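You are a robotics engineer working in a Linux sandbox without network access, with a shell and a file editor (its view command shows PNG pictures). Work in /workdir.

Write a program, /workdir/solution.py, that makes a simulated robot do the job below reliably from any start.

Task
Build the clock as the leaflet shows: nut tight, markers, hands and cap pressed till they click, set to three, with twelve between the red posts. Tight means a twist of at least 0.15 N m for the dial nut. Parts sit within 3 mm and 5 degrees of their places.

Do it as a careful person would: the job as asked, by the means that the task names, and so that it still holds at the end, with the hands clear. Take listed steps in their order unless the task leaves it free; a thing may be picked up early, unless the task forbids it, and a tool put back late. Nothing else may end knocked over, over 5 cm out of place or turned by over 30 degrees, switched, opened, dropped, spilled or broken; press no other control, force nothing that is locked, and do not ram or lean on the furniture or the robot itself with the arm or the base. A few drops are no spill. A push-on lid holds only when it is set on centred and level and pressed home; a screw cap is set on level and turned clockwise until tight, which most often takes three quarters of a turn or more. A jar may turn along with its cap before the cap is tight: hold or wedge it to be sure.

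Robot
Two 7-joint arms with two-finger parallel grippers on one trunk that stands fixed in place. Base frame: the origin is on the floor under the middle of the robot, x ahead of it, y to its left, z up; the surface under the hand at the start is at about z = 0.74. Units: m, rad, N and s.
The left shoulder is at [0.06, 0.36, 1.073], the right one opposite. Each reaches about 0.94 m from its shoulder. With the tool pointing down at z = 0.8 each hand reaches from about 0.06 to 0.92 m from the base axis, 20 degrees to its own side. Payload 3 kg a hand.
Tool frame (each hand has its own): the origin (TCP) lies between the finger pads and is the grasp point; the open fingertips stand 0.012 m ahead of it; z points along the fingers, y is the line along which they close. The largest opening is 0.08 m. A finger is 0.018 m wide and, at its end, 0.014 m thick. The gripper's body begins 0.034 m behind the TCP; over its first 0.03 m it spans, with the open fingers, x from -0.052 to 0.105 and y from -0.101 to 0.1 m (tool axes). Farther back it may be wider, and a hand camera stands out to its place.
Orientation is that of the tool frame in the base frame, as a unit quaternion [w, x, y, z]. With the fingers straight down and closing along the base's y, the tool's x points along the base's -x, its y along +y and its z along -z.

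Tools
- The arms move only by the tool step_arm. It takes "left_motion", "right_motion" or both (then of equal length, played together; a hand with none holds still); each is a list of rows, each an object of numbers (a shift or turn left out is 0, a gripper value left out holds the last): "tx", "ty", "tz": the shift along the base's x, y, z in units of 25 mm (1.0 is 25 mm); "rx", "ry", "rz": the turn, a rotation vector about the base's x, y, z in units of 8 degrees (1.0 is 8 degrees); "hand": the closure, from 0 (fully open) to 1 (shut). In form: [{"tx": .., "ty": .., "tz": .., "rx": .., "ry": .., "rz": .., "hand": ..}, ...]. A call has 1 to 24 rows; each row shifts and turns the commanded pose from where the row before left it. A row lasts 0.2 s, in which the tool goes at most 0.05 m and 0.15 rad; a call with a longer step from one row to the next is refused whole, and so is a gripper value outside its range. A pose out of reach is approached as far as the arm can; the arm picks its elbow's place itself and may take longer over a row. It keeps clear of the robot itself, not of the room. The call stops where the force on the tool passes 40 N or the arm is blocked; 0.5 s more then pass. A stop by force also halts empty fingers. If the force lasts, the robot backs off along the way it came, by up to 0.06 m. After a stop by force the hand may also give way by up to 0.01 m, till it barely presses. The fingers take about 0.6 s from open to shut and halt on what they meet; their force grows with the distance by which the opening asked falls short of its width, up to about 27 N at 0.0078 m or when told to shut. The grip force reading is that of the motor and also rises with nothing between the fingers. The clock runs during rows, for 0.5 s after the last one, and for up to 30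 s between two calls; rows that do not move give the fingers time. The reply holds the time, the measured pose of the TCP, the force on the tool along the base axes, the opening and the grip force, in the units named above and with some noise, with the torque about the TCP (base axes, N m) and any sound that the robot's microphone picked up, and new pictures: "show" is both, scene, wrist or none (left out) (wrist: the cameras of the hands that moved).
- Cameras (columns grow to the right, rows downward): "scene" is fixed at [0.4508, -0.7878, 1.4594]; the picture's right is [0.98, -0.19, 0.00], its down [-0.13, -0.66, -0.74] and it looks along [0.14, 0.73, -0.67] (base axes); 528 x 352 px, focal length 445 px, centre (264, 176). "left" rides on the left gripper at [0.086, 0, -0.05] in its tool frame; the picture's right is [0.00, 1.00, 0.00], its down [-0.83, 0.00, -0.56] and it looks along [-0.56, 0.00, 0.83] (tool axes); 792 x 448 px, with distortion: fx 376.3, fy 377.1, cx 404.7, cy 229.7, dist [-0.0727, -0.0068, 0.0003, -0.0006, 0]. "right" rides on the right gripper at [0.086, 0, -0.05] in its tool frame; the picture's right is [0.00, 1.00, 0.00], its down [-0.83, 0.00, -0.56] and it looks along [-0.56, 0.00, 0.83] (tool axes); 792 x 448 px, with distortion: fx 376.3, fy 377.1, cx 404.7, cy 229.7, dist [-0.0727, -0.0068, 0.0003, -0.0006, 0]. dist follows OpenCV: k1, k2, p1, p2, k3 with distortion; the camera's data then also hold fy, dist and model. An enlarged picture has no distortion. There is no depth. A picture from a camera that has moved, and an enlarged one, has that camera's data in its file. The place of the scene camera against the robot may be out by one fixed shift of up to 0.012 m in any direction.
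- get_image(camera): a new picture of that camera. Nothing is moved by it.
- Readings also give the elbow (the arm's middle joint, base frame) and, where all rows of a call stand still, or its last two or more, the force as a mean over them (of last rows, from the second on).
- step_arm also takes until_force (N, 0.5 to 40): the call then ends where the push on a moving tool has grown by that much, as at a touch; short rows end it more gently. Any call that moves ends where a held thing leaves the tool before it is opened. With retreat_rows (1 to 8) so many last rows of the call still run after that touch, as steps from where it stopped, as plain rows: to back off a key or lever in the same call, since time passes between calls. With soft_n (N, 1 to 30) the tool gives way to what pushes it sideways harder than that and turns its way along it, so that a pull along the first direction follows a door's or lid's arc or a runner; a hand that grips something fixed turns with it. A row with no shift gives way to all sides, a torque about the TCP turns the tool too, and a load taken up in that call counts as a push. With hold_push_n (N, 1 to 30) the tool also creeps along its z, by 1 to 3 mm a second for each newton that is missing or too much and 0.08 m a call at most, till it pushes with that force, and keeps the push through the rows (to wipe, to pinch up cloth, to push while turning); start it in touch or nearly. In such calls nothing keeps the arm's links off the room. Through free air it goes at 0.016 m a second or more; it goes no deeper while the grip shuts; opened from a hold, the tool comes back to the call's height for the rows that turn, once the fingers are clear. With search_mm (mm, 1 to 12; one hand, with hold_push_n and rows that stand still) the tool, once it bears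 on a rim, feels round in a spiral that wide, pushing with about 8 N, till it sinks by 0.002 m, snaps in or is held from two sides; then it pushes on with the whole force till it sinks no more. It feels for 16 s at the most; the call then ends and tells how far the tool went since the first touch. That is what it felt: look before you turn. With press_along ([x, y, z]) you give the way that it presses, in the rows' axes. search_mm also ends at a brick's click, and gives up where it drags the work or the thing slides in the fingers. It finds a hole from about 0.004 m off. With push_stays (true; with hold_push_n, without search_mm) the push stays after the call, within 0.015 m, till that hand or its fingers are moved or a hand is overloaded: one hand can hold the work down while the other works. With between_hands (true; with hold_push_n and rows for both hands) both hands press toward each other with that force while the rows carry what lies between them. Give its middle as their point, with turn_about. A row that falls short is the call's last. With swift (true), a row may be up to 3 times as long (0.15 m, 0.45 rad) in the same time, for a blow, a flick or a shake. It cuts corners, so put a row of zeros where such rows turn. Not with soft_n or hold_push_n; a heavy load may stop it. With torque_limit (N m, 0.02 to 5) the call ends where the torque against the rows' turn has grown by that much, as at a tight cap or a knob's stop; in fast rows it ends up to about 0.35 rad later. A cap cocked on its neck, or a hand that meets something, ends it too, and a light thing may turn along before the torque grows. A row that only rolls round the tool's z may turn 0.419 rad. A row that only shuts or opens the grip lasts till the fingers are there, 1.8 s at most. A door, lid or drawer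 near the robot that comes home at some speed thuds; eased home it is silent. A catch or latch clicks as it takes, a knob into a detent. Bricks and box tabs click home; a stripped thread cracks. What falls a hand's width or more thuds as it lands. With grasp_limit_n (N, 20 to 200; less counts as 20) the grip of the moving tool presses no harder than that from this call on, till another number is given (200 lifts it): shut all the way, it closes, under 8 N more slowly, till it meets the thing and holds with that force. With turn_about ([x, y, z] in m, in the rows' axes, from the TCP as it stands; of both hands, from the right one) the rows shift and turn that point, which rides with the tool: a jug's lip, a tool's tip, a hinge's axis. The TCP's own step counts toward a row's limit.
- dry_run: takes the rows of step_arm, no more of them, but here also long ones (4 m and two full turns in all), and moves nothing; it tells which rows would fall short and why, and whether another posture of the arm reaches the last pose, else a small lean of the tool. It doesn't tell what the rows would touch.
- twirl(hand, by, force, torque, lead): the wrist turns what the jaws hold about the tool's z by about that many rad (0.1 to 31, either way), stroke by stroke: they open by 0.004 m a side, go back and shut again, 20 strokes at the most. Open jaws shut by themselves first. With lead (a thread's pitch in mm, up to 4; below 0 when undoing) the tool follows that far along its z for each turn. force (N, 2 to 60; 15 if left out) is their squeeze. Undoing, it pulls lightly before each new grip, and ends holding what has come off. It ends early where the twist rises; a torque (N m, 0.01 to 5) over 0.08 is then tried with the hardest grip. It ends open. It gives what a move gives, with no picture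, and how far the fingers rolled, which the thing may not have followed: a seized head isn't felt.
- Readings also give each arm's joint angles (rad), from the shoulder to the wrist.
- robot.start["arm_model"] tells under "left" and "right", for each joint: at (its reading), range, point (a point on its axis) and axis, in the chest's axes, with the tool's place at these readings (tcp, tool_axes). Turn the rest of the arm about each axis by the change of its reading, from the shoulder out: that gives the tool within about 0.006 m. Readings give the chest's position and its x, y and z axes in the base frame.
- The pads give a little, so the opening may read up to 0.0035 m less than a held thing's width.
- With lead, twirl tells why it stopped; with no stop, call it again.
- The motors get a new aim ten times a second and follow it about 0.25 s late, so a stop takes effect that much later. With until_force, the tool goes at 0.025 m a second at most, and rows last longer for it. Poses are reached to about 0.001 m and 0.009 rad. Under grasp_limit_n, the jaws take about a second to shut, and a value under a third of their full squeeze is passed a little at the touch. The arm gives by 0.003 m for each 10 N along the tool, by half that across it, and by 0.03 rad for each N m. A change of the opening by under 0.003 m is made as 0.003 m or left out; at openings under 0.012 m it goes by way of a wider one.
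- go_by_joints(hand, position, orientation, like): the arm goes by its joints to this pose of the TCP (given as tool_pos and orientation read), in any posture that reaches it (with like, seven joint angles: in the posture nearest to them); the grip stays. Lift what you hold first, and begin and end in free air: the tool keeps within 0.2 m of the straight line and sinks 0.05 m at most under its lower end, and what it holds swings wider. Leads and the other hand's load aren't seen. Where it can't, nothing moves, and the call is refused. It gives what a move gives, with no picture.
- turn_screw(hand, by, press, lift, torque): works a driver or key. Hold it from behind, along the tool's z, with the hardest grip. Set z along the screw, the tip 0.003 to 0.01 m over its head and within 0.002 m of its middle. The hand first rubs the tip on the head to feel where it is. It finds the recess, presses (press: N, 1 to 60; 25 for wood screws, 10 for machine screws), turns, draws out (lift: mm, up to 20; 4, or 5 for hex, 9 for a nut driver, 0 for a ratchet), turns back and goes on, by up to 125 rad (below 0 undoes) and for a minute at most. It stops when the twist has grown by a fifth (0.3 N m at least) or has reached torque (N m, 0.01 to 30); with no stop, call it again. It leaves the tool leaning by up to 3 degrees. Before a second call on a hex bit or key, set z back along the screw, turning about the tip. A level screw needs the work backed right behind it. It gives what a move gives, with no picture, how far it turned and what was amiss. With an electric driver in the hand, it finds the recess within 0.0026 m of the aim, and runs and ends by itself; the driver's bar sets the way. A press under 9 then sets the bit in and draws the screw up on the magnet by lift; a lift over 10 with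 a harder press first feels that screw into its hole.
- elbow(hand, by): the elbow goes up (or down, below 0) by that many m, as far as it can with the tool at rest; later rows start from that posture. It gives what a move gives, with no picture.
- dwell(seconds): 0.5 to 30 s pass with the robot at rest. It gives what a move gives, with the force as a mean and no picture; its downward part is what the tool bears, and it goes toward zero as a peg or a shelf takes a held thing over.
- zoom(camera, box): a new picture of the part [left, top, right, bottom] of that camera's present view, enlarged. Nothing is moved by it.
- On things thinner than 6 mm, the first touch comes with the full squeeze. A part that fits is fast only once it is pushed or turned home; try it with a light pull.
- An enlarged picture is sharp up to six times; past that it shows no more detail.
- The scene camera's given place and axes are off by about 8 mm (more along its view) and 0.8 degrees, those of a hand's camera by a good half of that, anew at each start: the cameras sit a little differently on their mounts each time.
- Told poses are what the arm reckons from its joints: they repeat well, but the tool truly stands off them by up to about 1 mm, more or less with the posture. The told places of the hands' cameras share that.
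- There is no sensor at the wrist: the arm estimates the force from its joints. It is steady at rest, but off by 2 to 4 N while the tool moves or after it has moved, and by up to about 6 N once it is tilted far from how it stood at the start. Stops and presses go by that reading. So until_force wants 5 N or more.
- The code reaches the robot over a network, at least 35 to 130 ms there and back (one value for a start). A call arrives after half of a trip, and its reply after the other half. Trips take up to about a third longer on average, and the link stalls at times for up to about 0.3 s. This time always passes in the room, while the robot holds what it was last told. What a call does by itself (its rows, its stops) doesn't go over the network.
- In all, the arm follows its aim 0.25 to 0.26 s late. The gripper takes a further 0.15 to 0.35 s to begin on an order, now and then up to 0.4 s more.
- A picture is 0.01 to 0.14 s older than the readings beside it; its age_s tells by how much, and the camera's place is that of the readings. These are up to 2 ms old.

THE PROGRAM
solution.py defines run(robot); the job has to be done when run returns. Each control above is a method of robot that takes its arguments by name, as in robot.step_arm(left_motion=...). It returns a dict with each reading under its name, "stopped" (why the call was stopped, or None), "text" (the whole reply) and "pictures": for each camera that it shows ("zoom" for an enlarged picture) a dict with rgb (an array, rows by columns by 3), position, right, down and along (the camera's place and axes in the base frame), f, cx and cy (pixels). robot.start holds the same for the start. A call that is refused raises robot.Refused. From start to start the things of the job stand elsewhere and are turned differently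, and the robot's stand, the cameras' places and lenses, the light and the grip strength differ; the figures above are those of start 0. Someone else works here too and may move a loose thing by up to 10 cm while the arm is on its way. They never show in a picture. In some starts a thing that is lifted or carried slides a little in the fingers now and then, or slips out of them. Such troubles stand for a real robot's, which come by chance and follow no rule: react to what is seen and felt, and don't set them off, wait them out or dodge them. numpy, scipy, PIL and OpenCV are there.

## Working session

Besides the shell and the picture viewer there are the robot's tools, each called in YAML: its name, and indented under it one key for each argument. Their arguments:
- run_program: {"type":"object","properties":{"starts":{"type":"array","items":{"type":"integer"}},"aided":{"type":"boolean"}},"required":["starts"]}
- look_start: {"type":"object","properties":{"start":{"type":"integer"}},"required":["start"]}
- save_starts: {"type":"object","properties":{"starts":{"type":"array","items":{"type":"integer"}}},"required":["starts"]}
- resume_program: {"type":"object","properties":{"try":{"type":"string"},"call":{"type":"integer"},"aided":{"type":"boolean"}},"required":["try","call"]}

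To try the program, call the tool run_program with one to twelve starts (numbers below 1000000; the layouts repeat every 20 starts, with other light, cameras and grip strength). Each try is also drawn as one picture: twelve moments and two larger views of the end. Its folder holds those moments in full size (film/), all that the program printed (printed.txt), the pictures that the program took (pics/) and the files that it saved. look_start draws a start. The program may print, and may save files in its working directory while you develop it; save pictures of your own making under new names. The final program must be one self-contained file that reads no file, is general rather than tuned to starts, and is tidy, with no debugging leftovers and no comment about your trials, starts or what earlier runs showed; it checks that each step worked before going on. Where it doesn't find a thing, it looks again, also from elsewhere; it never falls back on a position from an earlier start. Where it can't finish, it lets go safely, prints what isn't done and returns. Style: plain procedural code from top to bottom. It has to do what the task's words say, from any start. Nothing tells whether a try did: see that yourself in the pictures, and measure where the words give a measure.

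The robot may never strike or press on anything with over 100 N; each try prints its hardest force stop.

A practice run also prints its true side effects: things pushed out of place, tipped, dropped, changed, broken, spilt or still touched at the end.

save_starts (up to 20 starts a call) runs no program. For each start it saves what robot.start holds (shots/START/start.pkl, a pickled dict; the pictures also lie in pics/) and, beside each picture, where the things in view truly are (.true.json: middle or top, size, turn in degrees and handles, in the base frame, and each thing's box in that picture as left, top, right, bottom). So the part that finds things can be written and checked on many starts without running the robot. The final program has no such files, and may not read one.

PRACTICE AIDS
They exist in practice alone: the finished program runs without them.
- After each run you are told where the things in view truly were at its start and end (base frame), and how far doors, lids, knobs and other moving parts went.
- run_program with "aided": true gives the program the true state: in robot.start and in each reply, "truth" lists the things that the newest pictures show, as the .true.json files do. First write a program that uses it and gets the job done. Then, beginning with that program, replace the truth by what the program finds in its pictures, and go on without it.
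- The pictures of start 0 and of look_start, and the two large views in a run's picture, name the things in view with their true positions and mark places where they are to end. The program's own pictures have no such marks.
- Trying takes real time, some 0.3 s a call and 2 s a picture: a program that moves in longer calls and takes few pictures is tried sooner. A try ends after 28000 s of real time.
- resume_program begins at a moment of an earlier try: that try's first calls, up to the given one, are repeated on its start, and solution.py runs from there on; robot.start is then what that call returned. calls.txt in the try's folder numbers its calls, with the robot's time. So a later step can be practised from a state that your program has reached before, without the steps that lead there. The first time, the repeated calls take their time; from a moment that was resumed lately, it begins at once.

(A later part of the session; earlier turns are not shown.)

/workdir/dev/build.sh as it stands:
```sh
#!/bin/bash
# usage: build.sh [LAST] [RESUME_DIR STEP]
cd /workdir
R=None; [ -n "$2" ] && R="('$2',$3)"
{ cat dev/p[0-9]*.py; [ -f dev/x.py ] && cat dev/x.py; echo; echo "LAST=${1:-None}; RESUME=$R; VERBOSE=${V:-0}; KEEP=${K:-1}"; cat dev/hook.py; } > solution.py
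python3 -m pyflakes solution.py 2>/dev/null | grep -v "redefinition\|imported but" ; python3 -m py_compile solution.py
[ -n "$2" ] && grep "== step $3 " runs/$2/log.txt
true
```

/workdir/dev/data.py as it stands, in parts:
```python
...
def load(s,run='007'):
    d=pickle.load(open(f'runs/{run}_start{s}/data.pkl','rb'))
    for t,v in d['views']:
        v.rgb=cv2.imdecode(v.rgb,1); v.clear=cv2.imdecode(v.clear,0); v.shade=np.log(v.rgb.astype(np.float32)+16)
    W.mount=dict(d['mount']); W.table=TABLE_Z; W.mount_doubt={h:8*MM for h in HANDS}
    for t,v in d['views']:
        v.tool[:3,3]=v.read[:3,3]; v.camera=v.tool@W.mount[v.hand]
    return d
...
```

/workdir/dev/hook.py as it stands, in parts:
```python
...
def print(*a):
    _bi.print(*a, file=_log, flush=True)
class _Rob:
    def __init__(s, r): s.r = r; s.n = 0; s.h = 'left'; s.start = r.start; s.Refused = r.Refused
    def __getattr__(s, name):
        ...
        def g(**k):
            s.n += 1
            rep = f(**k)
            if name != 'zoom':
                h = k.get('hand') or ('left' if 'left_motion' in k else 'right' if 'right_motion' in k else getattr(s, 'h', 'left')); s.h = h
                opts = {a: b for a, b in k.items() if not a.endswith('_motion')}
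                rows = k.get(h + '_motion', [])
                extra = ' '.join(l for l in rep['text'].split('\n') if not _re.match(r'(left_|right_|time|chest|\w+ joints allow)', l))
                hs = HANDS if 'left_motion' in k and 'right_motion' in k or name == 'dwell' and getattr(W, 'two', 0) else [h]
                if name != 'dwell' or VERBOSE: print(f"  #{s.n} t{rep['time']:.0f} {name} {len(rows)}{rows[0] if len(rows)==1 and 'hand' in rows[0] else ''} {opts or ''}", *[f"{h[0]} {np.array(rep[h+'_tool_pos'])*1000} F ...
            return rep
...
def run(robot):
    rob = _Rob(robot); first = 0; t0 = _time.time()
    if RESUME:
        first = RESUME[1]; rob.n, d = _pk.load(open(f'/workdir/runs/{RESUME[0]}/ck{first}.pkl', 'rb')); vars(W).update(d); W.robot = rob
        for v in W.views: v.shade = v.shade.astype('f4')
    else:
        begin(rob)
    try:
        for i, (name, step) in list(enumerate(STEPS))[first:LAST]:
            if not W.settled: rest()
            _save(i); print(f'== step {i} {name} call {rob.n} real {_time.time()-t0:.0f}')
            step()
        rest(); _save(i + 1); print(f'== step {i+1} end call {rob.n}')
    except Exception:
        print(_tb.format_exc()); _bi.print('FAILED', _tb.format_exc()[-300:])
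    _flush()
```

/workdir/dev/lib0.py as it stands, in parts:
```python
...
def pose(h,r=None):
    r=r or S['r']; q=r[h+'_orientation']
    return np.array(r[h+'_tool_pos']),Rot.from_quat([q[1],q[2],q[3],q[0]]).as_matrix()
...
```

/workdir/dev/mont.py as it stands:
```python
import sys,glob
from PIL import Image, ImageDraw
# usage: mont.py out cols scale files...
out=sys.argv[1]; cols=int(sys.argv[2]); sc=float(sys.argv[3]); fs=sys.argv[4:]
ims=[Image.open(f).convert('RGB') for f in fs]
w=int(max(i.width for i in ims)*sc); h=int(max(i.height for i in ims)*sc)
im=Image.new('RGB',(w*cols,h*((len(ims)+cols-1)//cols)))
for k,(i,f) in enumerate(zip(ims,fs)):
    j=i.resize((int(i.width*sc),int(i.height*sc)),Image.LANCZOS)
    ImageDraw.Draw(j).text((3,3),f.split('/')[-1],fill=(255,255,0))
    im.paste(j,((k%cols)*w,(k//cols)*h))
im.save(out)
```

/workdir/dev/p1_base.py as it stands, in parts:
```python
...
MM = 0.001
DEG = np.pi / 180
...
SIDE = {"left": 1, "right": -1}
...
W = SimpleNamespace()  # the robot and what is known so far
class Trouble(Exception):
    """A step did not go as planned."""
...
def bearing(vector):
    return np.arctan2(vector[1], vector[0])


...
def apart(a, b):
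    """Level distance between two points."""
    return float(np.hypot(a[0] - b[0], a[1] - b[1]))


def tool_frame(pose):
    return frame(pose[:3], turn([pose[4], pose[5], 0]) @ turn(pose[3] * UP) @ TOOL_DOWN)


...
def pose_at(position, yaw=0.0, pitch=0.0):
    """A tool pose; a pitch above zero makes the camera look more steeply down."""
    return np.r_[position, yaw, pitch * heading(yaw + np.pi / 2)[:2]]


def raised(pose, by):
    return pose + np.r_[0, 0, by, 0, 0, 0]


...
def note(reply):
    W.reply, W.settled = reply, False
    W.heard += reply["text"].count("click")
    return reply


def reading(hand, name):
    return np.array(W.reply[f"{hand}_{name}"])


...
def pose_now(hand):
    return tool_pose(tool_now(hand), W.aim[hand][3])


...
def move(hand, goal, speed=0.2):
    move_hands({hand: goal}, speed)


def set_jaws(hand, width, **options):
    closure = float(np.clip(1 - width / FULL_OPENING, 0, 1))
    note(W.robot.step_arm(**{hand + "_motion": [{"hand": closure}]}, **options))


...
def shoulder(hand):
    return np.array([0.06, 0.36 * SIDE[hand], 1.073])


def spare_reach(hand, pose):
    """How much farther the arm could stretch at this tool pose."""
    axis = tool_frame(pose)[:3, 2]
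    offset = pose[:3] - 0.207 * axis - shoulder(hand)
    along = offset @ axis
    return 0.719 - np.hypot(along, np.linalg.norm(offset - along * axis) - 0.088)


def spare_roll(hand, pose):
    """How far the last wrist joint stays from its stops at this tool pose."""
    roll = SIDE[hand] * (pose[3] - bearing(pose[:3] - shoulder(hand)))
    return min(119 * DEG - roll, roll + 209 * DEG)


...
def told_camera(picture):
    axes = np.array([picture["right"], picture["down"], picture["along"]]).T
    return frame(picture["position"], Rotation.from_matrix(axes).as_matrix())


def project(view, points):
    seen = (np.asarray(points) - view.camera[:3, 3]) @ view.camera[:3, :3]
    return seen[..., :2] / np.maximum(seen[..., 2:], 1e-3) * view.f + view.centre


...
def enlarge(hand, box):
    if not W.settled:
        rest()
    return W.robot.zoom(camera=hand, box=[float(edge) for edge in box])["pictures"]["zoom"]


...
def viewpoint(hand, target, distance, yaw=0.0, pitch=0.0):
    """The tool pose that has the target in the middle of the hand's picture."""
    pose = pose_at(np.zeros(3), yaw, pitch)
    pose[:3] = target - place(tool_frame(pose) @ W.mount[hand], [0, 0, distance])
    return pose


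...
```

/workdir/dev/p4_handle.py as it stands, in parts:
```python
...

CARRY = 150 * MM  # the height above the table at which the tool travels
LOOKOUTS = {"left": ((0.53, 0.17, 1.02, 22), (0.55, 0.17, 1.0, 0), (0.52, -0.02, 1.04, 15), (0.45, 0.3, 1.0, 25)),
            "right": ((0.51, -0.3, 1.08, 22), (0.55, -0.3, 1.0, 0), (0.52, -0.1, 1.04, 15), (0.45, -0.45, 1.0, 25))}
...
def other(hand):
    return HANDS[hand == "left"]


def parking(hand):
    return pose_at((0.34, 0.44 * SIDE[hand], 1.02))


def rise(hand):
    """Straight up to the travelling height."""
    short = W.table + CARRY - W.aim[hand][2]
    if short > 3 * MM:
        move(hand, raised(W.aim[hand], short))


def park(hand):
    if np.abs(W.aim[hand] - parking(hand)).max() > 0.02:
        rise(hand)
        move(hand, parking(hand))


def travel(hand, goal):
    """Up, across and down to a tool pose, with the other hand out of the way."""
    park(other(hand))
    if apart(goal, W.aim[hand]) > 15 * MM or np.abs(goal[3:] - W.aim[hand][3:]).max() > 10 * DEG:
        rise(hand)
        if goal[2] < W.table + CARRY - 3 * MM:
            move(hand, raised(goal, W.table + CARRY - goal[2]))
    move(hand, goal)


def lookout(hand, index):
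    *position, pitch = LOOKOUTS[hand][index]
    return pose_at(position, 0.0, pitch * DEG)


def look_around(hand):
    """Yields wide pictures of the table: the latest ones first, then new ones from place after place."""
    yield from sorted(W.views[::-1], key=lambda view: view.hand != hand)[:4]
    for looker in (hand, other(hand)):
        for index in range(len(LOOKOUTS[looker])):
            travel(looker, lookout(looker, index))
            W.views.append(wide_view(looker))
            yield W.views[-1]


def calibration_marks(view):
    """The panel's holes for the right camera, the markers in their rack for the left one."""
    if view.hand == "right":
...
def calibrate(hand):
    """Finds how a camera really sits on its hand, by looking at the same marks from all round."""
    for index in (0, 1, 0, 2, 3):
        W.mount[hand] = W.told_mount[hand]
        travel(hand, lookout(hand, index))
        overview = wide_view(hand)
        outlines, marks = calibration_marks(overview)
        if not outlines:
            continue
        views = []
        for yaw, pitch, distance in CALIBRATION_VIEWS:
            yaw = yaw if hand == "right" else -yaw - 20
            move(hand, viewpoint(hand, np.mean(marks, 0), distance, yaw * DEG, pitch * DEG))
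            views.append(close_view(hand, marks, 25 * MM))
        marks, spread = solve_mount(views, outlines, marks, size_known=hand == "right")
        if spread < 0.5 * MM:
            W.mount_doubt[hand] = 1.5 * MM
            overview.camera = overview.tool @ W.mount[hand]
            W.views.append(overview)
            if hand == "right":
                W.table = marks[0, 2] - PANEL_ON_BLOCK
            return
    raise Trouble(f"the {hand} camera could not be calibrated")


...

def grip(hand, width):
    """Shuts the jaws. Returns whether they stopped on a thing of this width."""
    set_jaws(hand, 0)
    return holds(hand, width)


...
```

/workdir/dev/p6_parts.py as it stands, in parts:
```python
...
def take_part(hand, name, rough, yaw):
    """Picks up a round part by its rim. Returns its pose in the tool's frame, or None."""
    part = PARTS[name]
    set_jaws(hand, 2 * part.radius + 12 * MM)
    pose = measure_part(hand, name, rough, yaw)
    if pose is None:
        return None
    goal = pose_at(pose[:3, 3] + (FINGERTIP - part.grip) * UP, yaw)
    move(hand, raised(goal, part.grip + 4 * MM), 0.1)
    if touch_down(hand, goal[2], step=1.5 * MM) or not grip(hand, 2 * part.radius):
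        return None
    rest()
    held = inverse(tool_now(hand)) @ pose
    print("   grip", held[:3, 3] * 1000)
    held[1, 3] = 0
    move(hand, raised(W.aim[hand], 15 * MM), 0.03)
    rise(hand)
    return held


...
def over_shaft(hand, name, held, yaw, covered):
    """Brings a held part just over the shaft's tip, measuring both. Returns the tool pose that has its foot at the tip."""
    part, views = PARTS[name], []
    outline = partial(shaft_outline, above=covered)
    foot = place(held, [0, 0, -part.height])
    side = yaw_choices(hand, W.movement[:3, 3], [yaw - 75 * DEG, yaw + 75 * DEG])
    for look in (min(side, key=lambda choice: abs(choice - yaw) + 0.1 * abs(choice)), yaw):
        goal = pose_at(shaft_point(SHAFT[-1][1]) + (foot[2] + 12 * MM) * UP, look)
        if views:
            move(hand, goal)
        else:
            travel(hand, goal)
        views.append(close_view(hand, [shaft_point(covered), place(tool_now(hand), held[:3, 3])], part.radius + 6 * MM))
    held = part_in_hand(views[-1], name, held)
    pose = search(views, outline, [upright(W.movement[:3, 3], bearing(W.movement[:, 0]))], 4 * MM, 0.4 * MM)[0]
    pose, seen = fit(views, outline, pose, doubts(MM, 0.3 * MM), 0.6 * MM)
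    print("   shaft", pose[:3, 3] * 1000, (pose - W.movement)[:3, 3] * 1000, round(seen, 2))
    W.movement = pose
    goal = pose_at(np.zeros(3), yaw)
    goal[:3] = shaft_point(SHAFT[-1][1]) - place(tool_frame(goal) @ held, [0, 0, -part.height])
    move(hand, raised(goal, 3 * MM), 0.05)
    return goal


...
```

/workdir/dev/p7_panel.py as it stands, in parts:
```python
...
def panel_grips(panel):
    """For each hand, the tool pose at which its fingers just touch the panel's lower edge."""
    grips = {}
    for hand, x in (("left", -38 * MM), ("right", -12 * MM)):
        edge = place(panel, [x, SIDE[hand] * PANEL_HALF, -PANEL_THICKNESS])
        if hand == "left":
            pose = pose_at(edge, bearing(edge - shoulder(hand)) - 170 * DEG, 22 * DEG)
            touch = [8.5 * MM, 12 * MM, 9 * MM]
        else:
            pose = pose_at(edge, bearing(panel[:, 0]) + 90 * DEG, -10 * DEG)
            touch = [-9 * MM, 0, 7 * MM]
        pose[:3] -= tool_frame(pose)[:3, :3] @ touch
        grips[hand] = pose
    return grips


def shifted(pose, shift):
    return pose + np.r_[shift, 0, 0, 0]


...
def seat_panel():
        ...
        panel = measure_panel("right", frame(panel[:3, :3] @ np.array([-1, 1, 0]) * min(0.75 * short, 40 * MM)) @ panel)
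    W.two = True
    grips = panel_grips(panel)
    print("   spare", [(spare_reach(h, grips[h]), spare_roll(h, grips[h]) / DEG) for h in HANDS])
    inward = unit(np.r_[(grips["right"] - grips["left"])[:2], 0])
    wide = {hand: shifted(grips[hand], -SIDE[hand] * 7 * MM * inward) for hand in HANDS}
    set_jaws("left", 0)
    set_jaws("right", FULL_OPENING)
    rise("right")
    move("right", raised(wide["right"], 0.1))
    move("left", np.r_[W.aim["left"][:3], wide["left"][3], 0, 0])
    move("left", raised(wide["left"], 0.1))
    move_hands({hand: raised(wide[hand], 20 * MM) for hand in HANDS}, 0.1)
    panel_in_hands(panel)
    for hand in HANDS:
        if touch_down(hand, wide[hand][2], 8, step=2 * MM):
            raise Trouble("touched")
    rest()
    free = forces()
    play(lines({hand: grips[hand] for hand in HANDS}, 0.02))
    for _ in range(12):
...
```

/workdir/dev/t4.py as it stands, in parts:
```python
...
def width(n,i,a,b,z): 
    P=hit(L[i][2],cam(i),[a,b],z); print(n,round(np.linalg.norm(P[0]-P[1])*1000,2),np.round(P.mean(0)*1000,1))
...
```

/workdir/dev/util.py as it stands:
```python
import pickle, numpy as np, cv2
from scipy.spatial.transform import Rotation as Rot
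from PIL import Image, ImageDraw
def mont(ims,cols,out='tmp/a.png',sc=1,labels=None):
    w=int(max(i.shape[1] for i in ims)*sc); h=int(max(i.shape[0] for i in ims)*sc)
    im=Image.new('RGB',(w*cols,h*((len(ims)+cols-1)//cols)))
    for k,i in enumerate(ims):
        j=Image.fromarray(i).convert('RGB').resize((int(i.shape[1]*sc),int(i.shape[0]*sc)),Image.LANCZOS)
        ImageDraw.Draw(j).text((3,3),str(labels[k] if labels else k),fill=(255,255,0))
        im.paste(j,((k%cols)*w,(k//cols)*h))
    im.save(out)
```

resume_program:
  try: "009_start14"
  call: 91

```text
start 14: the program ran to its end; ended at 175 s after 61 calls; force stops 0; side effects: ck rubber is still touched; picture: runs/010_start14/film.png
truly, at the start (base frame, m): clock cradle middle [0.593, -0.047, 0.772], turned -89.0 degrees; clock movement middle [0.373, -0.304, 0.78], turned -90.0 degrees; rubber washer middle [0.56, 0.264, 0.758], turned -90.0 degrees; poured panel middle [0.584, -0.327, 0.792], turned -89.0 degrees; brass washer middle [0.56, 0.21, 0.757], turned -90.0 degrees; dial nut middle [0.546, 0.164, 0.753], turned 83.0 degrees; large marker middle [0.405, 0.264, 0.761], turned -90.0 degrees; small marker middle [0.449, 0.264, 0.761], turned -90.0 degrees; small marker middle [0.449, 0.218, 0.761], turned -90.0 degrees; large marker middle [0.405, 0.218, 0.761], turned -90.0 degrees; small marker middle [0.449, 0.172, 0.761], turned -90.0 degrees; small marker middle [0.449, 0.126, 0.761], turned -90.0 degrees; large marker middle [0.405, 0.172, 0.761], turned -90.0 degrees; small marker middle [0.493, 0.264, 0.761], turned -90.0 degrees; small marker middle [0.493, 0.218, 0.761], turned -90.0 degrees; large marker middle [0.405, 0.126, 0.761], turned -90.0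 degrees
truly, at the end (base frame, m): clock cradle middle [0.593, -0.047, 0.772], turned -89.0 degrees; clock movement middle [0.603, -0.047, 0.804], turned -89.0 degrees; rubber washer middle [0.34, 0.439, 1.012], turned -71.0 degrees; poured panel middle [0.584, -0.327, 0.792], turned -89.0 degrees; brass washer middle [0.56, 0.21, 0.757], turned -90.0 degrees; dial nut middle [0.546, 0.164, 0.753], turned 83.0 degrees; large marker middle [0.405, 0.264, 0.761], turned -90.0 degrees; small marker middle [0.449, 0.264, 0.761], turned -90.0 degrees; small marker middle [0.449, 0.218, 0.761], turned -90.0 degrees; large marker middle [0.405, 0.218, 0.761], turned -90.0 degrees; small marker middle [0.449, 0.172, 0.761], turned -90.0 degrees; small marker middle [0.449, 0.126, 0.761], turned -90.0 degrees; large marker middle [0.405, 0.172, 0.761], turned -90.0 degrees; small marker middle [0.493, 0.264, 0.761], turned -90.0 degrees; small marker middle [0.493, 0.218, 0.761], turned -90.0 degrees; large marker middle [0.405, 0.126, 0.761], turned -90.0 degrees
FAILED t recent call last):
  File "solution.py", line 1316, in run
    step()
    ~~~~^^
  File "solution.py", line 1089, in fit_washer
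    held = fetch(hand, name)
  File "solution.py", line 1054, in fetch
    raise Trouble(f"the {name} was not found")
<run_path>.Trouble: the rubber washer was not found
```

```bash
cd /workdir; d=$(ls -td runs/*/ | head -1); echo $d; cut -c1-260 $d/log.txt | grep -v "^  #.* step_arm [0-9]*  [lr] [^]]*] F[^]]*] w[0-9.]* *$"
```

```text
runs/010_start14/
== step 3 rubber washer call 91 real 0
  #92 t126 step_arm 1{'hand': 0.5249999999999999}  l [ 339.2  439.  1020.1] F[ 1.  0. -1.] w37.7 
   part rubber washer [560.1  265.09 759.95] 0.98 [np.True_, np.True_]
  #101 t138 step_arm 6 {'until_force': 6.0} l [559.8 264.4 767.5] F[ 0. -2. -0.] w37.7 
  #102 t139 step_arm 1{'hand': 1.0}  l [559.8 264.5 767.5] F[ 0. -1. -0.] w19.0 
Traceback (most recent call last):
  File "solution.py", line 1316, in run
    step()
    ~~~~^^
  File "solution.py", line 1089, in fit_washer
    held = fetch(hand, name)
  File "solution.py", line 1054, in fetch
    raise Trouble(f"the {name} was not found")
<run_path>.Trouble: the rubber washer was not found
```

```bash
cd /workdir; python3 - <<'E'
s=open('dev/p4_handle.py').read()
s=s.replace('''def grip(hand, width):
    """Shuts the jaws. Returns whether they stopped on a thing of this width."""
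    set_jaws(hand, 0)
''','''def grip(hand, width, soft=False):
    """Shuts the jaws, on a soft thing only just. Returns whether they stand as on a thing of this width."""
    set_jaws(hand, width - 3 * MM if soft else 0)
''')
open('dev/p4_handle.py','w').write(s)
s=open('dev/p6_parts.py').read()
s=s.replace("not grip(hand, 2 * part.radius):","not grip(hand, 2 * part.radius, name == \"rubber washer\"):")
open('dev/p6_parts.py','w').write(s)
E
cat > dev/l.sh <<'E'
#!/bin/bash
# short log of the newest (or given) run
d=${1:+/workdir/runs/$1}; d=${d:-$(ls -td /workdir/runs/*/ | head -1)}; echo $d
cut -c1-${C:-240} $d/log.txt | grep -v "^  #.* step_arm [0-9]*  [lr] [^]]*] F[^]]*] w[0-9.]* *$" | sed 's/np\.\(True\|False\)_/\1/g; s/stopped in row/STOP/; s/the force on the tool changed by as much as asked//'
E
chmod +x dev/l.sh; dev/build.sh 5 009_start14 3
```

```text
== step 3 end call 91
```

resume_program:
  try: "009_start14"
  call: 91

```text
start 14: the program ran to its end; ended at 190 s after 42 calls; force stops 0; side effects: none; picture: runs/011_start14/film.png
truly, at the start (base frame, m): clock cradle middle [0.593, -0.047, 0.772], turned -89.0 degrees; clock movement middle [0.373, -0.304, 0.78], turned -90.0 degrees; rubber washer middle [0.56, 0.264, 0.758], turned -90.0 degrees; poured panel middle [0.584, -0.327, 0.792], turned -89.0 degrees; brass washer middle [0.56, 0.21, 0.757], turned -90.0 degrees; dial nut middle [0.546, 0.164, 0.753], turned 83.0 degrees; large marker middle [0.405, 0.264, 0.761], turned -90.0 degrees; small marker middle [0.449, 0.264, 0.761], turned -90.0 degrees; small marker middle [0.449, 0.218, 0.761], turned -90.0 degrees; large marker middle [0.405, 0.218, 0.761], turned -90.0 degrees; small marker middle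 [0.449, 0.172, 0.761], turned -90.0 degrees; small marker middle [0.449, 0.126, 0.761], turned -90.0 degrees; large marker middle [0.405, 0.172, 0.761], turned -90.0 degrees; small marker middle [0.493, 0.264, 0.761], turned -90.0 degrees; small marker middle [0.493, 0.218, 0.761], turned -90.0 degrees; large marker middle [0.405, 0.126, 0.761], turned -90.0 degrees
truly, at the end (base frame, m): clock cradle middle [0.593, -0.047, 0.772], turned -89.0 degrees; clock movement middle [0.603, -0.047, 0.804], turned -89.0 degrees; rubber washer middle [0.594, -0.047, 0.792], turned -91.0 degrees; poured panel middle [0.584, -0.327, 0.792], turned -89.0 degrees; brass washer middle [0.56, 0.21, 0.757], turned -90.0 degrees; dial nut middle [0.546, 0.164, 0.753], turned 83.0 degrees; large marker middle [0.405, 0.264, 0.761], turned -90.0 degrees; small marker middle [0.449, 0.264, 0.761], turned -90.0 degrees; small marker middle [0.449, 0.218, 0.761], turned -90.0 degrees; large marker middle [0.405, 0.218, 0.761], turned -90.0 degrees; small marker middle [0.449, 0.172, 0.761], turned -90.0 degrees; small marker middle [0.449, 0.126, 0.761], turned -90.0 degrees; large marker middle [0.405, 0.172, 0.761], turned -90.0 degrees; small marker middle [0.493, 0.264, 0.761], turned -90.0 degrees; small marker middle [0.493, 0.218, 0.761], turned -90.0 degrees; large marker middle [0.405, 0.126, 0.761], turned -90.0 degrees
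FAILED     ~~~~~~~~~~^^^^^^^^^^^^^^^^^^^^^
  File "solution.py", line 198, in move_hands
    raise Trouble(f"a move was stopped: {stopped}")
<run_path>.Trouble: a move was stopped: stopped in row 22 (left hand): the arm was blocked (forearm on something outside); the commanded pose is now the measured one
```

```bash
cd /workdir; dev/l.sh
```

```text
/workdir/runs/011_start14/
== step 3 rubber washer call 91 real 0
  #92 t127 step_arm 1{'hand': 0.5249999999999999}  l [ 339.2  439.  1020.1] F[ 1.  0. -1.] w37.7 
   part rubber washer [560.29 264.88 759.76] 0.71 [True, True]
  #101 t138 step_arm 6 {'until_force': 6.0} l [560.4 265.  767.6] F[ 0.  0. -0.] w37.7 
  #102 t139 step_arm 1{'hand': 0.7124999999999999}  l [560.4 265.  767.6] F[0. 0. 0.] w24.0 
   grip [ 0.11 -0.13  7.84]
   held [0.04 0.67 7.86] was [0.11 0.   7.84] [ 0.    0.28 -0.  ] 0.69
   shaft [594.64 -45.82 774.03] [0.73 1.53 0.09] 0.84
  #114 t158 step_arm 24 {'until_force': 6.0} l [594.9 -46.7 812.9] F[-0. -0.  0.] w25.2 
  #115 t161 step_arm 10 {'until_force': 6.0} l [594.9 -46.6 802.6] F[-0. -1.  0.] w25.2 STOP 10 (left hand): the force on the tool changed by as much as was asked; the commanded pose now lies on the row's line, as far along as the
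   down [ 0.21 -0.12  0.21]
  #116 t162 step_arm 1{'hand': 0.5499999999999999}  l [595.  -46.5 802.6] F[ 0. -1.  0.] w36.2 
== step 4 panel call 119 real 21
   shaft [594.22 -45.69 774.04] 0.8333333333333334
   panel [ 584.27 -327.53  795.51] [-0.11 -0.01  0.82] 0.99
   short -0.0786068149470879
   spare [(np.float64(0.1086068149470879), np.float64(38.25333679273793)), (np.float64(0.2766585633031325), np.float64(110.66098905692343))]
  #130 t180 step_arm 1{'hand': 1.0}  l [ 340.   440.2 1019.6] F[-1. -1. -1.] w0.0 
  #131 t181 step_arm 1{'hand': 0.0}  r [ 576.2 -320.   948.3] F[-1. -1.  1.] w79.7 
  #133 t190 step_arm 24  l [ 339.6  439.9 1020. ] F[ 1. -1. -2.] w0.0 the left forearm leant on something, up to 17 N stops so far: 1 STOP 22 (left hand): the arm was blocked (forearm on something outside); the commanded pose is n
Traceback (most recent call last):
  File "solution.py", line 1316, in run
    step()
    ~~~~^^
  File "solution.py", line 1206, in seat_panel
    move("left", np.r_[W.aim["left"][:3], wide["left"][3], 0, 0])
    ~~~~^^^^^^^^^^^^^^^^^^^^^^^^^^^^^^^^^^^^^^^^^^^^^^^^^^^^^^^^^
  File "solution.py", line 208, in move
    move_hands({hand: goal}, speed)
    ~~~~~~~~~~^^^^^^^^^^^^^^^^^^^^^
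  File "solution.py", line 198, in move_hands
    raise Trouble(f"a move was stopped: {stopped}")
<run_path>.Trouble: a move was stopped: STOP 22 (left hand): the arm was blocked (forearm on something outside); the commanded pose is now the measured one
```

```bash
cd /workdir; ls runs/011_start14/film | tail -4; python3 - <<'E'
import pickle
for i in (3,4):
    n,d=pickle.load(open(f'/workdir/runs/011_start14/ck{i}.pkl','rb')); print({k:v for k,v in d['reply'].items() if 'elbow' in k or 'joint' in k})
E
python3 dev/mont.py tmp/a.png 2 1 $(ls runs/011_start14/film/* | tail -4)
```

```text
08_177s.png
09_190s.png
10_190s.png
11_190s.png
{'left_joint angles': [-0.543, -0.829, 0.281, 2.902, 0.237, 1.059, -0.468], 'left_elbow': [-0.0821, 0.248, 1.345], 'right_joint angles': [1.103, 0.48, -0.607, 1.936, 0.314, 0.911, -0.452], 'right_elbow': [0.195, -0.1969, 1.322]}
{'left_joint angles': [0.168, 0.667, 0.56, 1.705, -0.435, 0.895, 0.904], 'left_elbow': [0.3001, 0.275, 1.2782], 'right_joint angles': [0.435, -1.004, -0.707, 2.864, -0.623, 1.225, 0.244], 'right_elbow': [-0.1281, -0.5071, 1.2959]}
```

View /workdir/tmp/a.png

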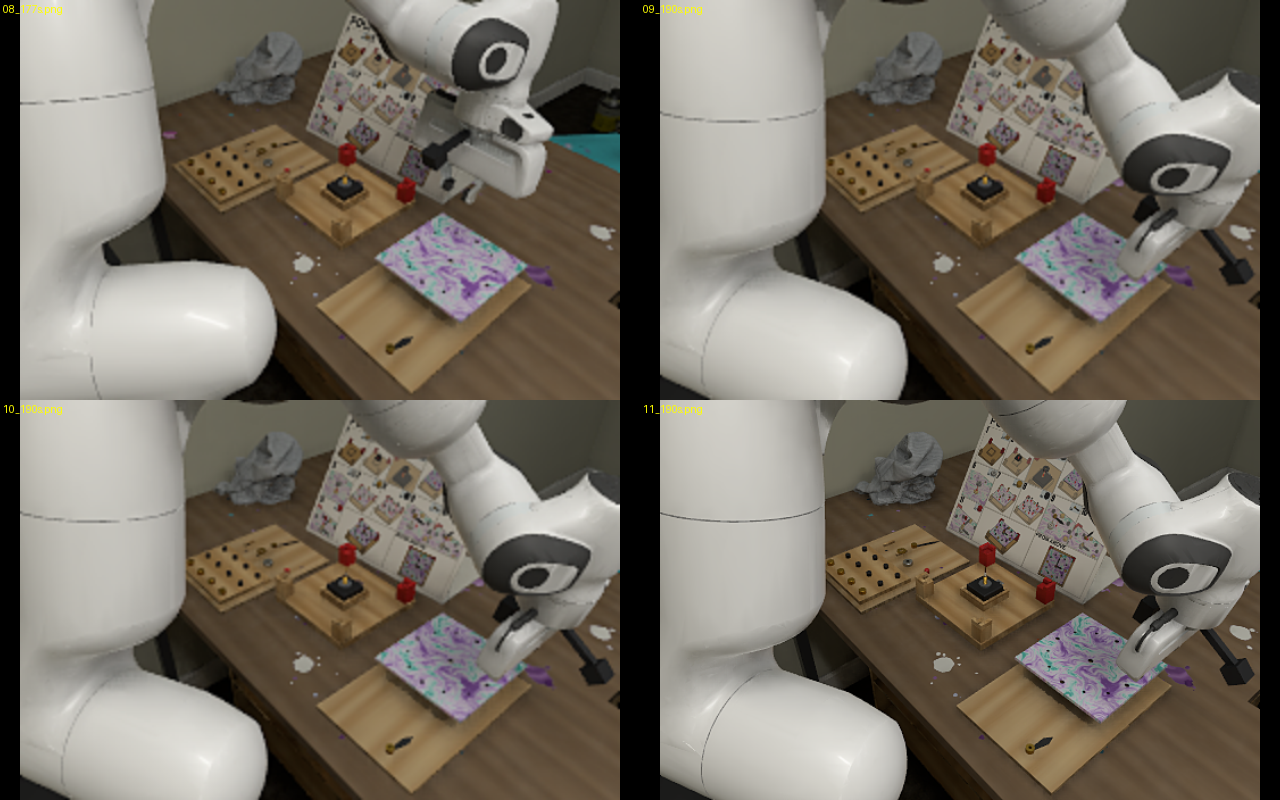

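```bash
cd /workdir; cat > dev/t7.py <<'E'
from data import *
ims=[]
for s in range(20):
    st=pickle.load(open(f'shots/{s}/start.pkl','rb')); p=st['pictures']['scene']
    v=SimpleNamespace(camera=told_camera(p),f=p['f'],centre=np.array([p['cx'],p['cy']]))
    x,y=np.meshgrid(np.arange(1.1,.1,-.005),np.arange(1.0,-.8,-.005),indexing='ij')
    px=project(v,np.stack([x,y,0*x+.74],-1)).astype('f4')
    im=cv2.remap(p['rgb'],px[...,0],px[...,1],cv2.INTER_LINEAR); im=np.clip(im*1.3,0,255).astype('u1')
    for k in (0.8,0.6,0.4): cv2.line(im,(int((1-k)/.005),0),(int((1-k)/.005),200),(0,255,255),1)
    cv2.line(im,(0,160),(360,160),(0,255,255),1)
    cv2.putText(im,str(s),(5,20),0,.7,(255,255,0),2)
    ims.append(im)
cv2.imwrite('tmp/a.png',np.vstack([np.hstack(ims[i:i+4]) for i in range(0,20,4)])[...,::-1])
E
python3 dev/t7.py
```

```text
(no output)
```

View /workdir/tmp/a.png

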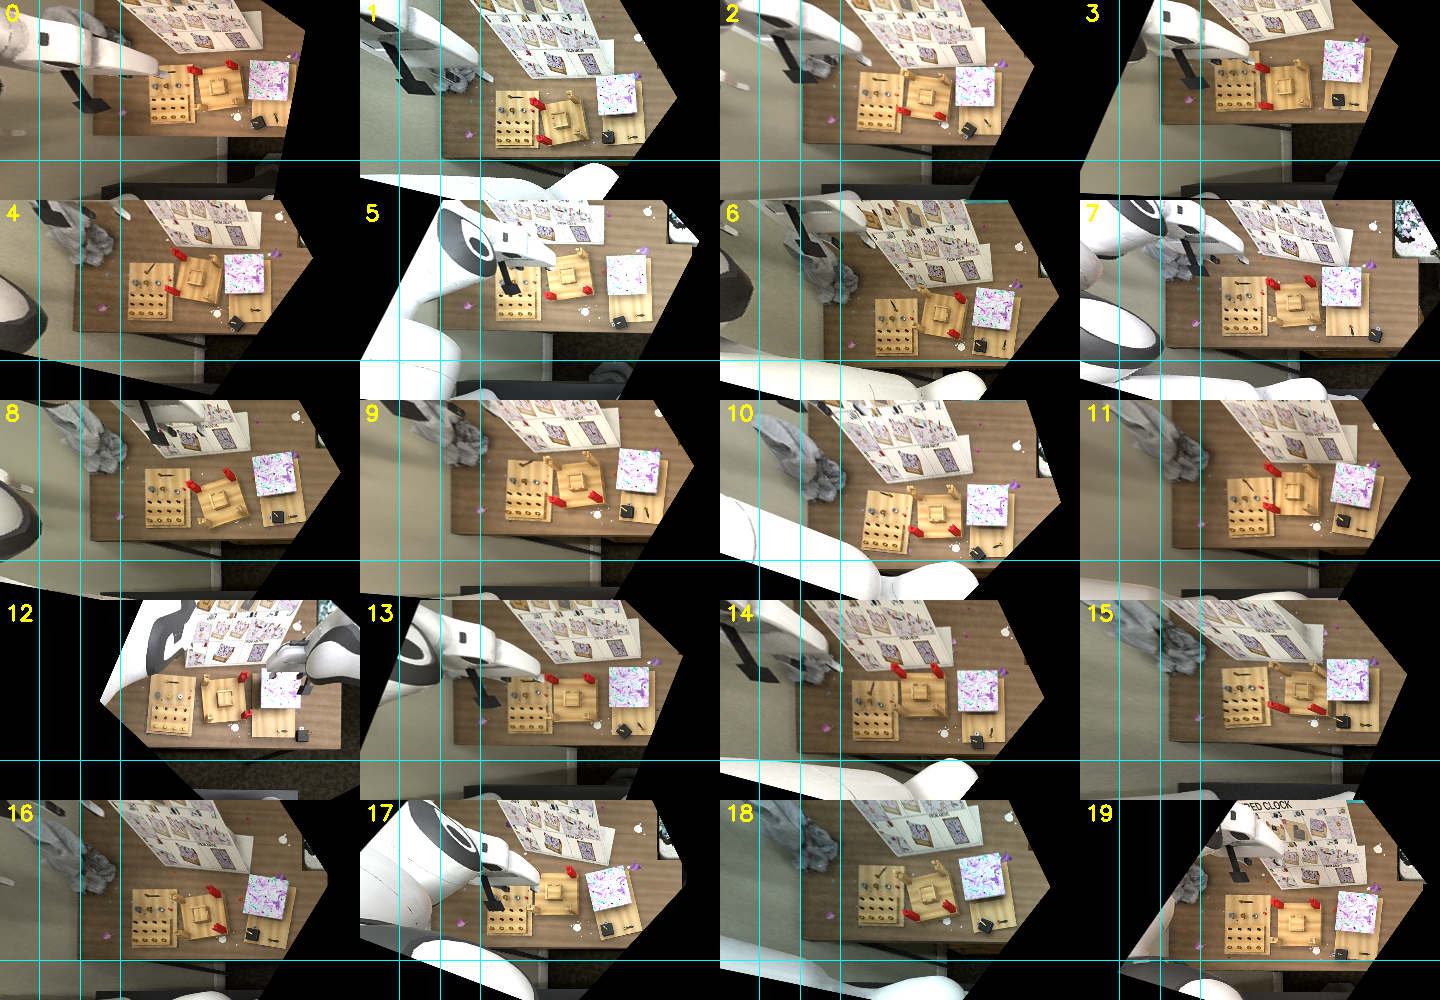

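```bash
cd /workdir; python3 - <<'E'
s=open('dev/p4_handle.py').read()
a=s.index("def parking"); b=s.index("def lookout")
s=s[:a]+'''def rise(hand):
    """Straight up to the travelling height."""
    short = W.table + CARRY - W.aim[hand][2]
    if short > 3 * MM:
        move(hand, raised(W.aim[hand], short))


def swing(hand, goal):
    """Turns the tool on the spot by the last joint alone, and sets the elbow upright over the arm."""
    joints, angle = reading(hand, "joint angles"), azimuth(hand, goal)
    like = [-SIDE[hand] * angle, joints[1], 0.0, joints[3], 0.0, joints[5], SIDE[hand] * (goal[3] - angle)]
    x, y, z, w = Rotation.from_matrix(tool_frame(goal)[:3, :3]).as_quat().tolist()
    reply = note(W.robot.go_by_joints(hand=hand, position=goal[:3].tolist(), orientation=[w, x, y, z],
                                      like=[float(joint) for joint in like]))
    W.aim[hand] = goal.copy()
    if reply["stopped"]:
        W.aim[hand] = pose_now(hand)
        raise Trouble(f"a turn was stopped: {reply['stopped']}")


def cross(hand, goal):
    """A move high above the table. Big turns by rows would swing the elbow out, so they are left to the wrist."""
    unturned = goal.copy()
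    unturned[3] = W.aim[hand][3] + azimuth(hand, goal) - azimuth(hand, W.aim[hand])
    small = abs(goal[3] - unturned[3]) < 50 * DEG
    if small or np.abs(unturned - W.aim[hand]).max() > 2 * MM:
        move(hand, goal if small else unturned)
    if not small or abs(reading(hand, "joint angles")[2]) > 0.3:
        swing(hand, goal)


def park(hand):
    goal = pose_at(PARKING[hand])
    if np.abs(W.aim[hand] - goal).max() > 0.02:
        rise(hand)
        cross(hand, goal)


def travel(hand, goal):
    """Up, across and down to a tool pose, with the other hand out of the way."""
    park(other(hand))
    if apart(goal, W.aim[hand]) > 15 * MM or np.abs(goal[3:] - W.aim[hand][3:]).max() > 10 * DEG:
        rise(hand)
        cross(hand, raised(goal, max(0.0, W.table + CARRY - goal[2])))
        if goal[2] > W.table + CARRY - MM:
            return
    move(hand, goal)


'''+s[b:]
s=s.replace("CARRY = 150 * MM  # the height above the table at which the tool travels\n","CARRY = 140 * MM  # the height above the table at which the tool travels\nPARKING = {\"left\": (0.36, 0.32, 1.05), \"right\": (0.36, -0.44, 1.05)}\n")
s=s.replace("            move(hand, viewpoint(hand, np.mean","            travel(hand, viewpoint(hand, np.mean")
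s=s.replace("(0.45, 0.3, 1.0, 25)","(0.45, 0.28, 1.0, 25)")
open('dev/p4_handle.py','w').write(s)
s=open('dev/p1_base.py').read()
s=s.replace('''def spare_reach''','''def azimuth(hand, pose):
    return bearing(pose[:3] - shoulder(hand))


def spare_reach''')
s=s.replace("roll = SIDE[hand] * (pose[3] - bearing(pose[:3] - shoulder(hand)))","roll = SIDE[hand] * (pose[3] - azimuth(hand, pose))")
open('dev/p1_base.py','w').write(s)
s=open('dev/p7_panel.py').read()
s=s.replace('''    rise("right")
    move("right", raised(wide["right"], 0.1))
    move("left", np.r_[W.aim["left"][:3], wide["left"][3], 0, 0])
    move("left", raised(wide["left"], 0.1))
''','''    travel("right", raised(wide["right"], 0.1))
    cross("left", shifted(wide["left"], [-0.08, 0.12, 0.1]))
    move("left", raised(wide["left"], 0.1))
''')
s=s.replace("bearing(edge - shoulder(hand))","azimuth(hand, edge)")
open('dev/p7_panel.py','w').write(s)
s=open('dev/p6_parts.py').read()
s=s.replace('''        if views:
            move(hand, goal)
''','''        if views:
            swing(hand, goal)
''')
open('dev/p6_parts.py','w').write(s)
s=open('dev/hook.py').read()
s=s.replace("                rows = k.get","                s.ey = max(s.ey, rep['left_elbow'][1]); opts = {a: b for a, b in opts.items() if a not in ('hand', 'position', 'orientation', 'like')}\n                if name == 'go_by_joints': opts = np.array(rep[h + '_joint angles'])\n                rows = k.get").replace("{opts or ''}","{opts if len(opts) else ''}").replace("s.n = 0;","s.n = 0; s.ey = 0;")
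s=s.replace("real {_time.time()-t0:.0f}')","real {_time.time()-t0:.0f} elbow y {rob.ey:.2f}'); rob.ey = 0")
s=s.replace("_bi.print('FAILED', _tb.format_exc()[-300:])","_bi.print('FAILED')").replace("print(_tb.format_exc());","print(_tb.format_exc()[-700:]);")
open('dev/hook.py','w').write(s)
E
dev/build.sh 5 011_start14 4
```

```text
== step 4 panel call 119 real 21
```

resume_program:
  try: "011_start14"
  call: 119

```text
start 14: the program ran to its end; ended at 276 s after 78 calls; force stops 0; side effects: none; picture: runs/012_start14/film.png
truly, at the start (base frame, m): clock cradle middle [0.593, -0.047, 0.772], turned -89.0 degrees; clock movement middle [0.373, -0.304, 0.78], turned -90.0 degrees; rubber washer middle [0.56, 0.264, 0.758], turned -90.0 degrees; poured panel middle [0.584, -0.327, 0.792], turned -89.0 degrees; brass washer middle [0.56, 0.21, 0.757], turned -90.0 degrees; dial nut middle [0.546, 0.164, 0.753], turned 83.0 degrees; large marker middle [0.405, 0.264, 0.761], turned -90.0 degrees; small marker middle [0.449, 0.264, 0.761], turned -90.0 degrees; small marker middle [0.449, 0.218, 0.761], turned -90.0 degrees; large marker middle [0.405, 0.218, 0.761], turned -90.0 degrees; small marker middle [0.449, 0.172, 0.761], turned -90.0 degrees; small marker middle [0.449, 0.126, 0.761], turned -90.0 degrees; large marker middle [0.405, 0.172, 0.761], turned -90.0 degrees; small marker middle [0.493, 0.264, 0.761], turned -90.0 degrees; small marker middle [0.493, 0.218, 0.761], turned -90.0 degrees; large marker middle [0.405, 0.126, 0.761], turned -90.0 degrees
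truly, at the end (base frame, m): clock cradle middle [0.593, -0.047, 0.772], turned -89.0 degrees; clock movement middle [0.603, -0.046, 0.804], turned -89.0 degrees; rubber washer middle [0.593, -0.047, 0.792], turned -91.0 degrees; poured panel middle [0.592, -0.047, 0.797], turned -89.0 degrees; brass washer middle [0.56, 0.21, 0.757], turned -90.0 degrees; dial nut middle [0.546, 0.164, 0.753], turned 83.0 degrees; large marker middle [0.405, 0.264, 0.761], turned -90.0 degrees; small marker middle [0.449, 0.264, 0.761], turned -90.0 degrees; small marker middle [0.449, 0.218, 0.761], turned -90.0 degrees; large marker middle [0.405, 0.218, 0.761], turned -90.0 degrees; small marker middle [0.449, 0.172, 0.761], turned -90.0 degrees; small marker middle [0.449, 0.126, 0.761], turned -90.0 degrees; large marker middle [0.405, 0.172, 0.761], turned -90.0 degrees; small marker middle [0.493, 0.264, 0.761], turned -90.0 degrees; small marker middle [0.493, 0.218, 0.761], turned -90.0 degrees; large marker middle [0.405, 0.126, 0.761], turned -90.0 degrees
```

```bash
cd /workdir; dev/l.sh
```

```text
/workdir/runs/012_start14/
== step 4 panel call 119 real 0 elbow y 0.00
  #121 t167 go_by_joints 0 [-0.45 -0.76  0.18  2.8   0.14  1.1  -0.38] r [ 360.4 -440.2 1049.9] F[-1.  0.  2.] w26.4 
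  #123 t171 go_by_joints 0 [ 0.72  0.53 -0.07  1.75  0.04  0.85 -0.16] l [587.9 -42.2 906.1] F[ 0.  0. -2.] w36.2 
  #127 t176 go_by_joints 0 [ 0.67  0.56 -0.01  1.71  0.01  0.87  1.44] l [591.  -51.9 905.5] F[-1.  0. -1.] w36.2 
   shaft [594.21 -45.72 773.76] 0.8333333333333334
  #131 t184 go_by_joints 0 [ 0.13 -0.78  0.01  2.82  0.01  1.11  0.13] l [ 360.7  319.8 1049.9] F[ 1.  0. -1.] w36.2 
  #133 t187 go_by_joints 0 [0.03 0.2  0.04 2.1  0.01 1.1  0.07] r [ 576.2 -321.1  948.3] F[-0.  0.  2.] w26.4 
   panel [ 584.18 -327.51  795.37] [-0.1  -0.01  0.83] 1.0
   short -0.07866405695662196
   spare [(np.float64(0.10866405695662196), np.float64(38.253253488520016)), (np.float64(0.2767128732456776), np.float64(110.65378219710924))]
  #136 t190 step_arm 1{'hand': 1.0}  l [ 360.5  319.9 1050. ] F[0. 0. 1.] w0.0 
  #137 t192 step_arm 1{'hand': 0.0}  r [ 576.1 -321.5  948.2] F[-1. -0.  3.] w79.7 
  #139 t197 go_by_joints 0 [-0.34  0.21  0.15  2.3   0.22  0.68 -1.94] r [ 574.8 -435.1  894.7] F[-1. -1.  1.] w79.7 
  #141 t205 go_by_joints 0 [ 0.92  0.34 -0.09  2.27 -0.14  0.15 -2.87] l [463.4 -94.6 894.2] F[-0.  1.  0.] w0.0 
  #143 t208 step_arm 5  l [ 543.2 -215.1  814.7] F[-1.  0. -0.] w0.0 r [ 574.6 -435.1  815.4] F[-1. -1.  1.] w79.7 
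   carried [ 585.13 -326.72  794.66] [ 0.95  0.78 -0.72] [ 0.2  -0.17  1.45] 0.86
  #146 t212 step_arm 11 {'until_force': 8} l [ 542.8 -215.   794.1] F[ 0. -2.  0.] w0.0 
  #147 t215 step_arm 11 {'until_force': 8} r [ 574.3 -434.9  795.2] F[-1. -2.  0.] w79.7 
  #149 t217 step_arm 2  l [ 543.9 -221.2  794.7] F[ 1.  2. -1.] w0.0 r [ 573.6 -428.7  795. ] F[-0. -4.  1.] w79.7 
   squeeze [3.28 2.19]
  #151 t219 step_arm 1  l [ 544.8 -221.2  794.6] F[ 1.  4. -0.] w0.0 r [ 573.4 -428.3  795.1] F[-1. -6.  0.] w79.7 
   squeeze [5.66 3.69]
  #153 t221 step_arm 1  l [ 544.9 -221.7  794.7] F[ 0.  5. -0.] w0.0 r [ 573.4 -428.5  795.1] F[-0. -7.  0.] w79.7 
   squeeze [6.93 4.89]
  #155 t223 step_arm 1  l [ 544.9 -221.8  794.9] F[-0.  7.  0.] w0.0 r [ 573.3 -428.2  795.3] F[-0. -8.  0.] w79.7 
   squeeze [8.39 6.55]
  #157 t225 step_arm 1  l [ 545.4 -222.   794.8] F[-0.  9.  0.] w0.0 r [ 573.8 -428.1  795.8] F[  0. -10.   0.] w79.7 
   squeeze [10.78  8.56]
  #159 t226 step_arm 1  l [ 545.6 -222.1  794.7] F[-0. 10.  0.] w0.0 r [ 573.4 -428.2  796. ] F[  1. -11.   1.] w79.7 
   squeeze [11.06  8.97]
  #161 t228 step_arm 1  l [ 545.7 -222.4  794.8] F[-0. 12.  1.] w0.0 r [ 573.6 -428.1  795.8] F[  1. -12.   1.] w79.7 
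   squeeze [13.07  9.8 ]
  #163 t230 step_arm 1  l [ 545.9 -222.5  794.8] F[-1. 12.  1.] w0.0 r [ 573.6 -428.   795.8] F[  1. -14.   0.] w79.7 
   squeeze [14.28 12.08]
  #165 t232 step_arm 1  l [ 546.3 -222.9  794.7] F[-2. 15.  2.] w0.0 r [ 573.3 -427.6  796.2] F[  2. -16.   0.] w79.7 
   squeeze [16.89 13.87]
   carried [ 586.04 -327.12  794.99] [ 1.87  0.39 -0.39] [-0.17 -0.18  0.87] 0.81
  #168 t236 step_arm 10  l [ 546.8 -222.7  852.4] F[-2. 14. -3.] w0.0 r [ 573.8 -427.3  855.7] F[  1. -15.  -1.] w79.7 
   carried [ 586.18 -326.4   853.5 ] [ 0.14  0.72 -1.26] [-0.84 -0.17  0.99] 0.77
  #171 t242 step_arm 24  l [554.6  58.5 856. ] F[-1. 14.  0.] w0.0 r [ 580.8 -146.4  854.2] F[  1. -16.  -1.] w79.7 
   carried [593.71 -45.53 854.66] [-0.5   0.19 -0.1 ] [0.68 0.14 0.56] 0.81
  #174 t245 step_arm 5  l [555.3  58.7 843.1] F[-2. 15.  0.] w0.0 r [ 581.5 -146.4  843.2] F[  0. -13.   1.] w79.7 
   carried [594.42 -45.72 842.56] [ 0.21  0.   -0.2 ] [0.19 0.26 0.45] 0.82
   forces [array([-2.3, 17.1,  0.1]), array([  0.9, -12.2,   0.2])]
  #177 t249 step_arm 9  l [555.3  58.6 818.5] F[-1. 14. -0.] w0.0 r [ 581.2 -146.6  820.8] F[  0. -14.   2.] w79.7 
   carried [594.36 -45.61 819.45] [0.16 0.11 0.9 ] [-0.22 -0.38  0.6 ] 0.81
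   forces [array([-1. , 15.5, -0.6]), array([  0.8, -12.4,   0.9])]
  #180 t252 step_arm 3  l [555.7  59.1 812.9] F[-0. 15. -2.] w0.0 r [ 581.4 -146.1  814.6] F[  0. -14.   1.] w79.7 
   carried [594.33 -45.33 813.43] [ 0.12  0.39 -0.13] [-0.26  0.14  0.4 ] 0.76
   forces [array([-0.6, 16.7, -1.9]), array([  1. , -11.7,   0.7])]
  #183 t254 step_arm 3  l [555.8  58.7 807. ] F[ 1. 16. -1.] w0.0 r [ 581.7 -146.5  807.2] F[ -1. -14.   0.] w79.7 
   carried [594.32 -46.04 806.56] [ 0.11 -0.32 -0.2 ] [ 0.51 -0.05  0.43] 0.81
   forces [array([ 0.1, 16.8, -0.9]), array([  0.2, -11.7,   0. ])]
  #186 t256 step_arm 3  l [554.4  58.  800.8] F[-0. 14. -2.] w0.0 r [ 581.2 -147.   803.1] F[ -1. -15.  -1.] w79.7 
   carried [593.56 -46.24 801.97] [-0.65 -0.52  0.21] [-0.4  -0.28  0.75] 0.76
   forces [array([-1.1, 15.4, -1.1]), array([ -0.4, -13.4,  -1.2])]
  #189 t259 step_arm 6  l [553.8  62.5 802.5] F[ 1.  0. -0.] w0.0 r [ 581.1 -150.4  803.3] F[-0. -1.  1.] w79.7 
  #190 t261 step_arm 6  l [553.   63.  911.7] F[ 0.  0. -1.] w0.0 r [ 581.3 -150.6  913. ] F[-1. -0. -0.] w79.7 
  #192 t269 go_by_joints 0 [ 0.13 -0.79  0.01  2.82  0.    1.11  0.13] l [ 360.   320.3 1050.3] F[-0. -0. -0.] w0.0 
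  #194 t274 go_by_joints 0 [0.48 0.45 0.04 1.71 0.12 1.21 0.46] r [585.9 -38.7 953.7] F[-2. -0.  2.] w79.7 
   panel [592.51 -47.35 800.24] [-0.09 -0.01  0.37] 0.99
== step 5 end call 197
```

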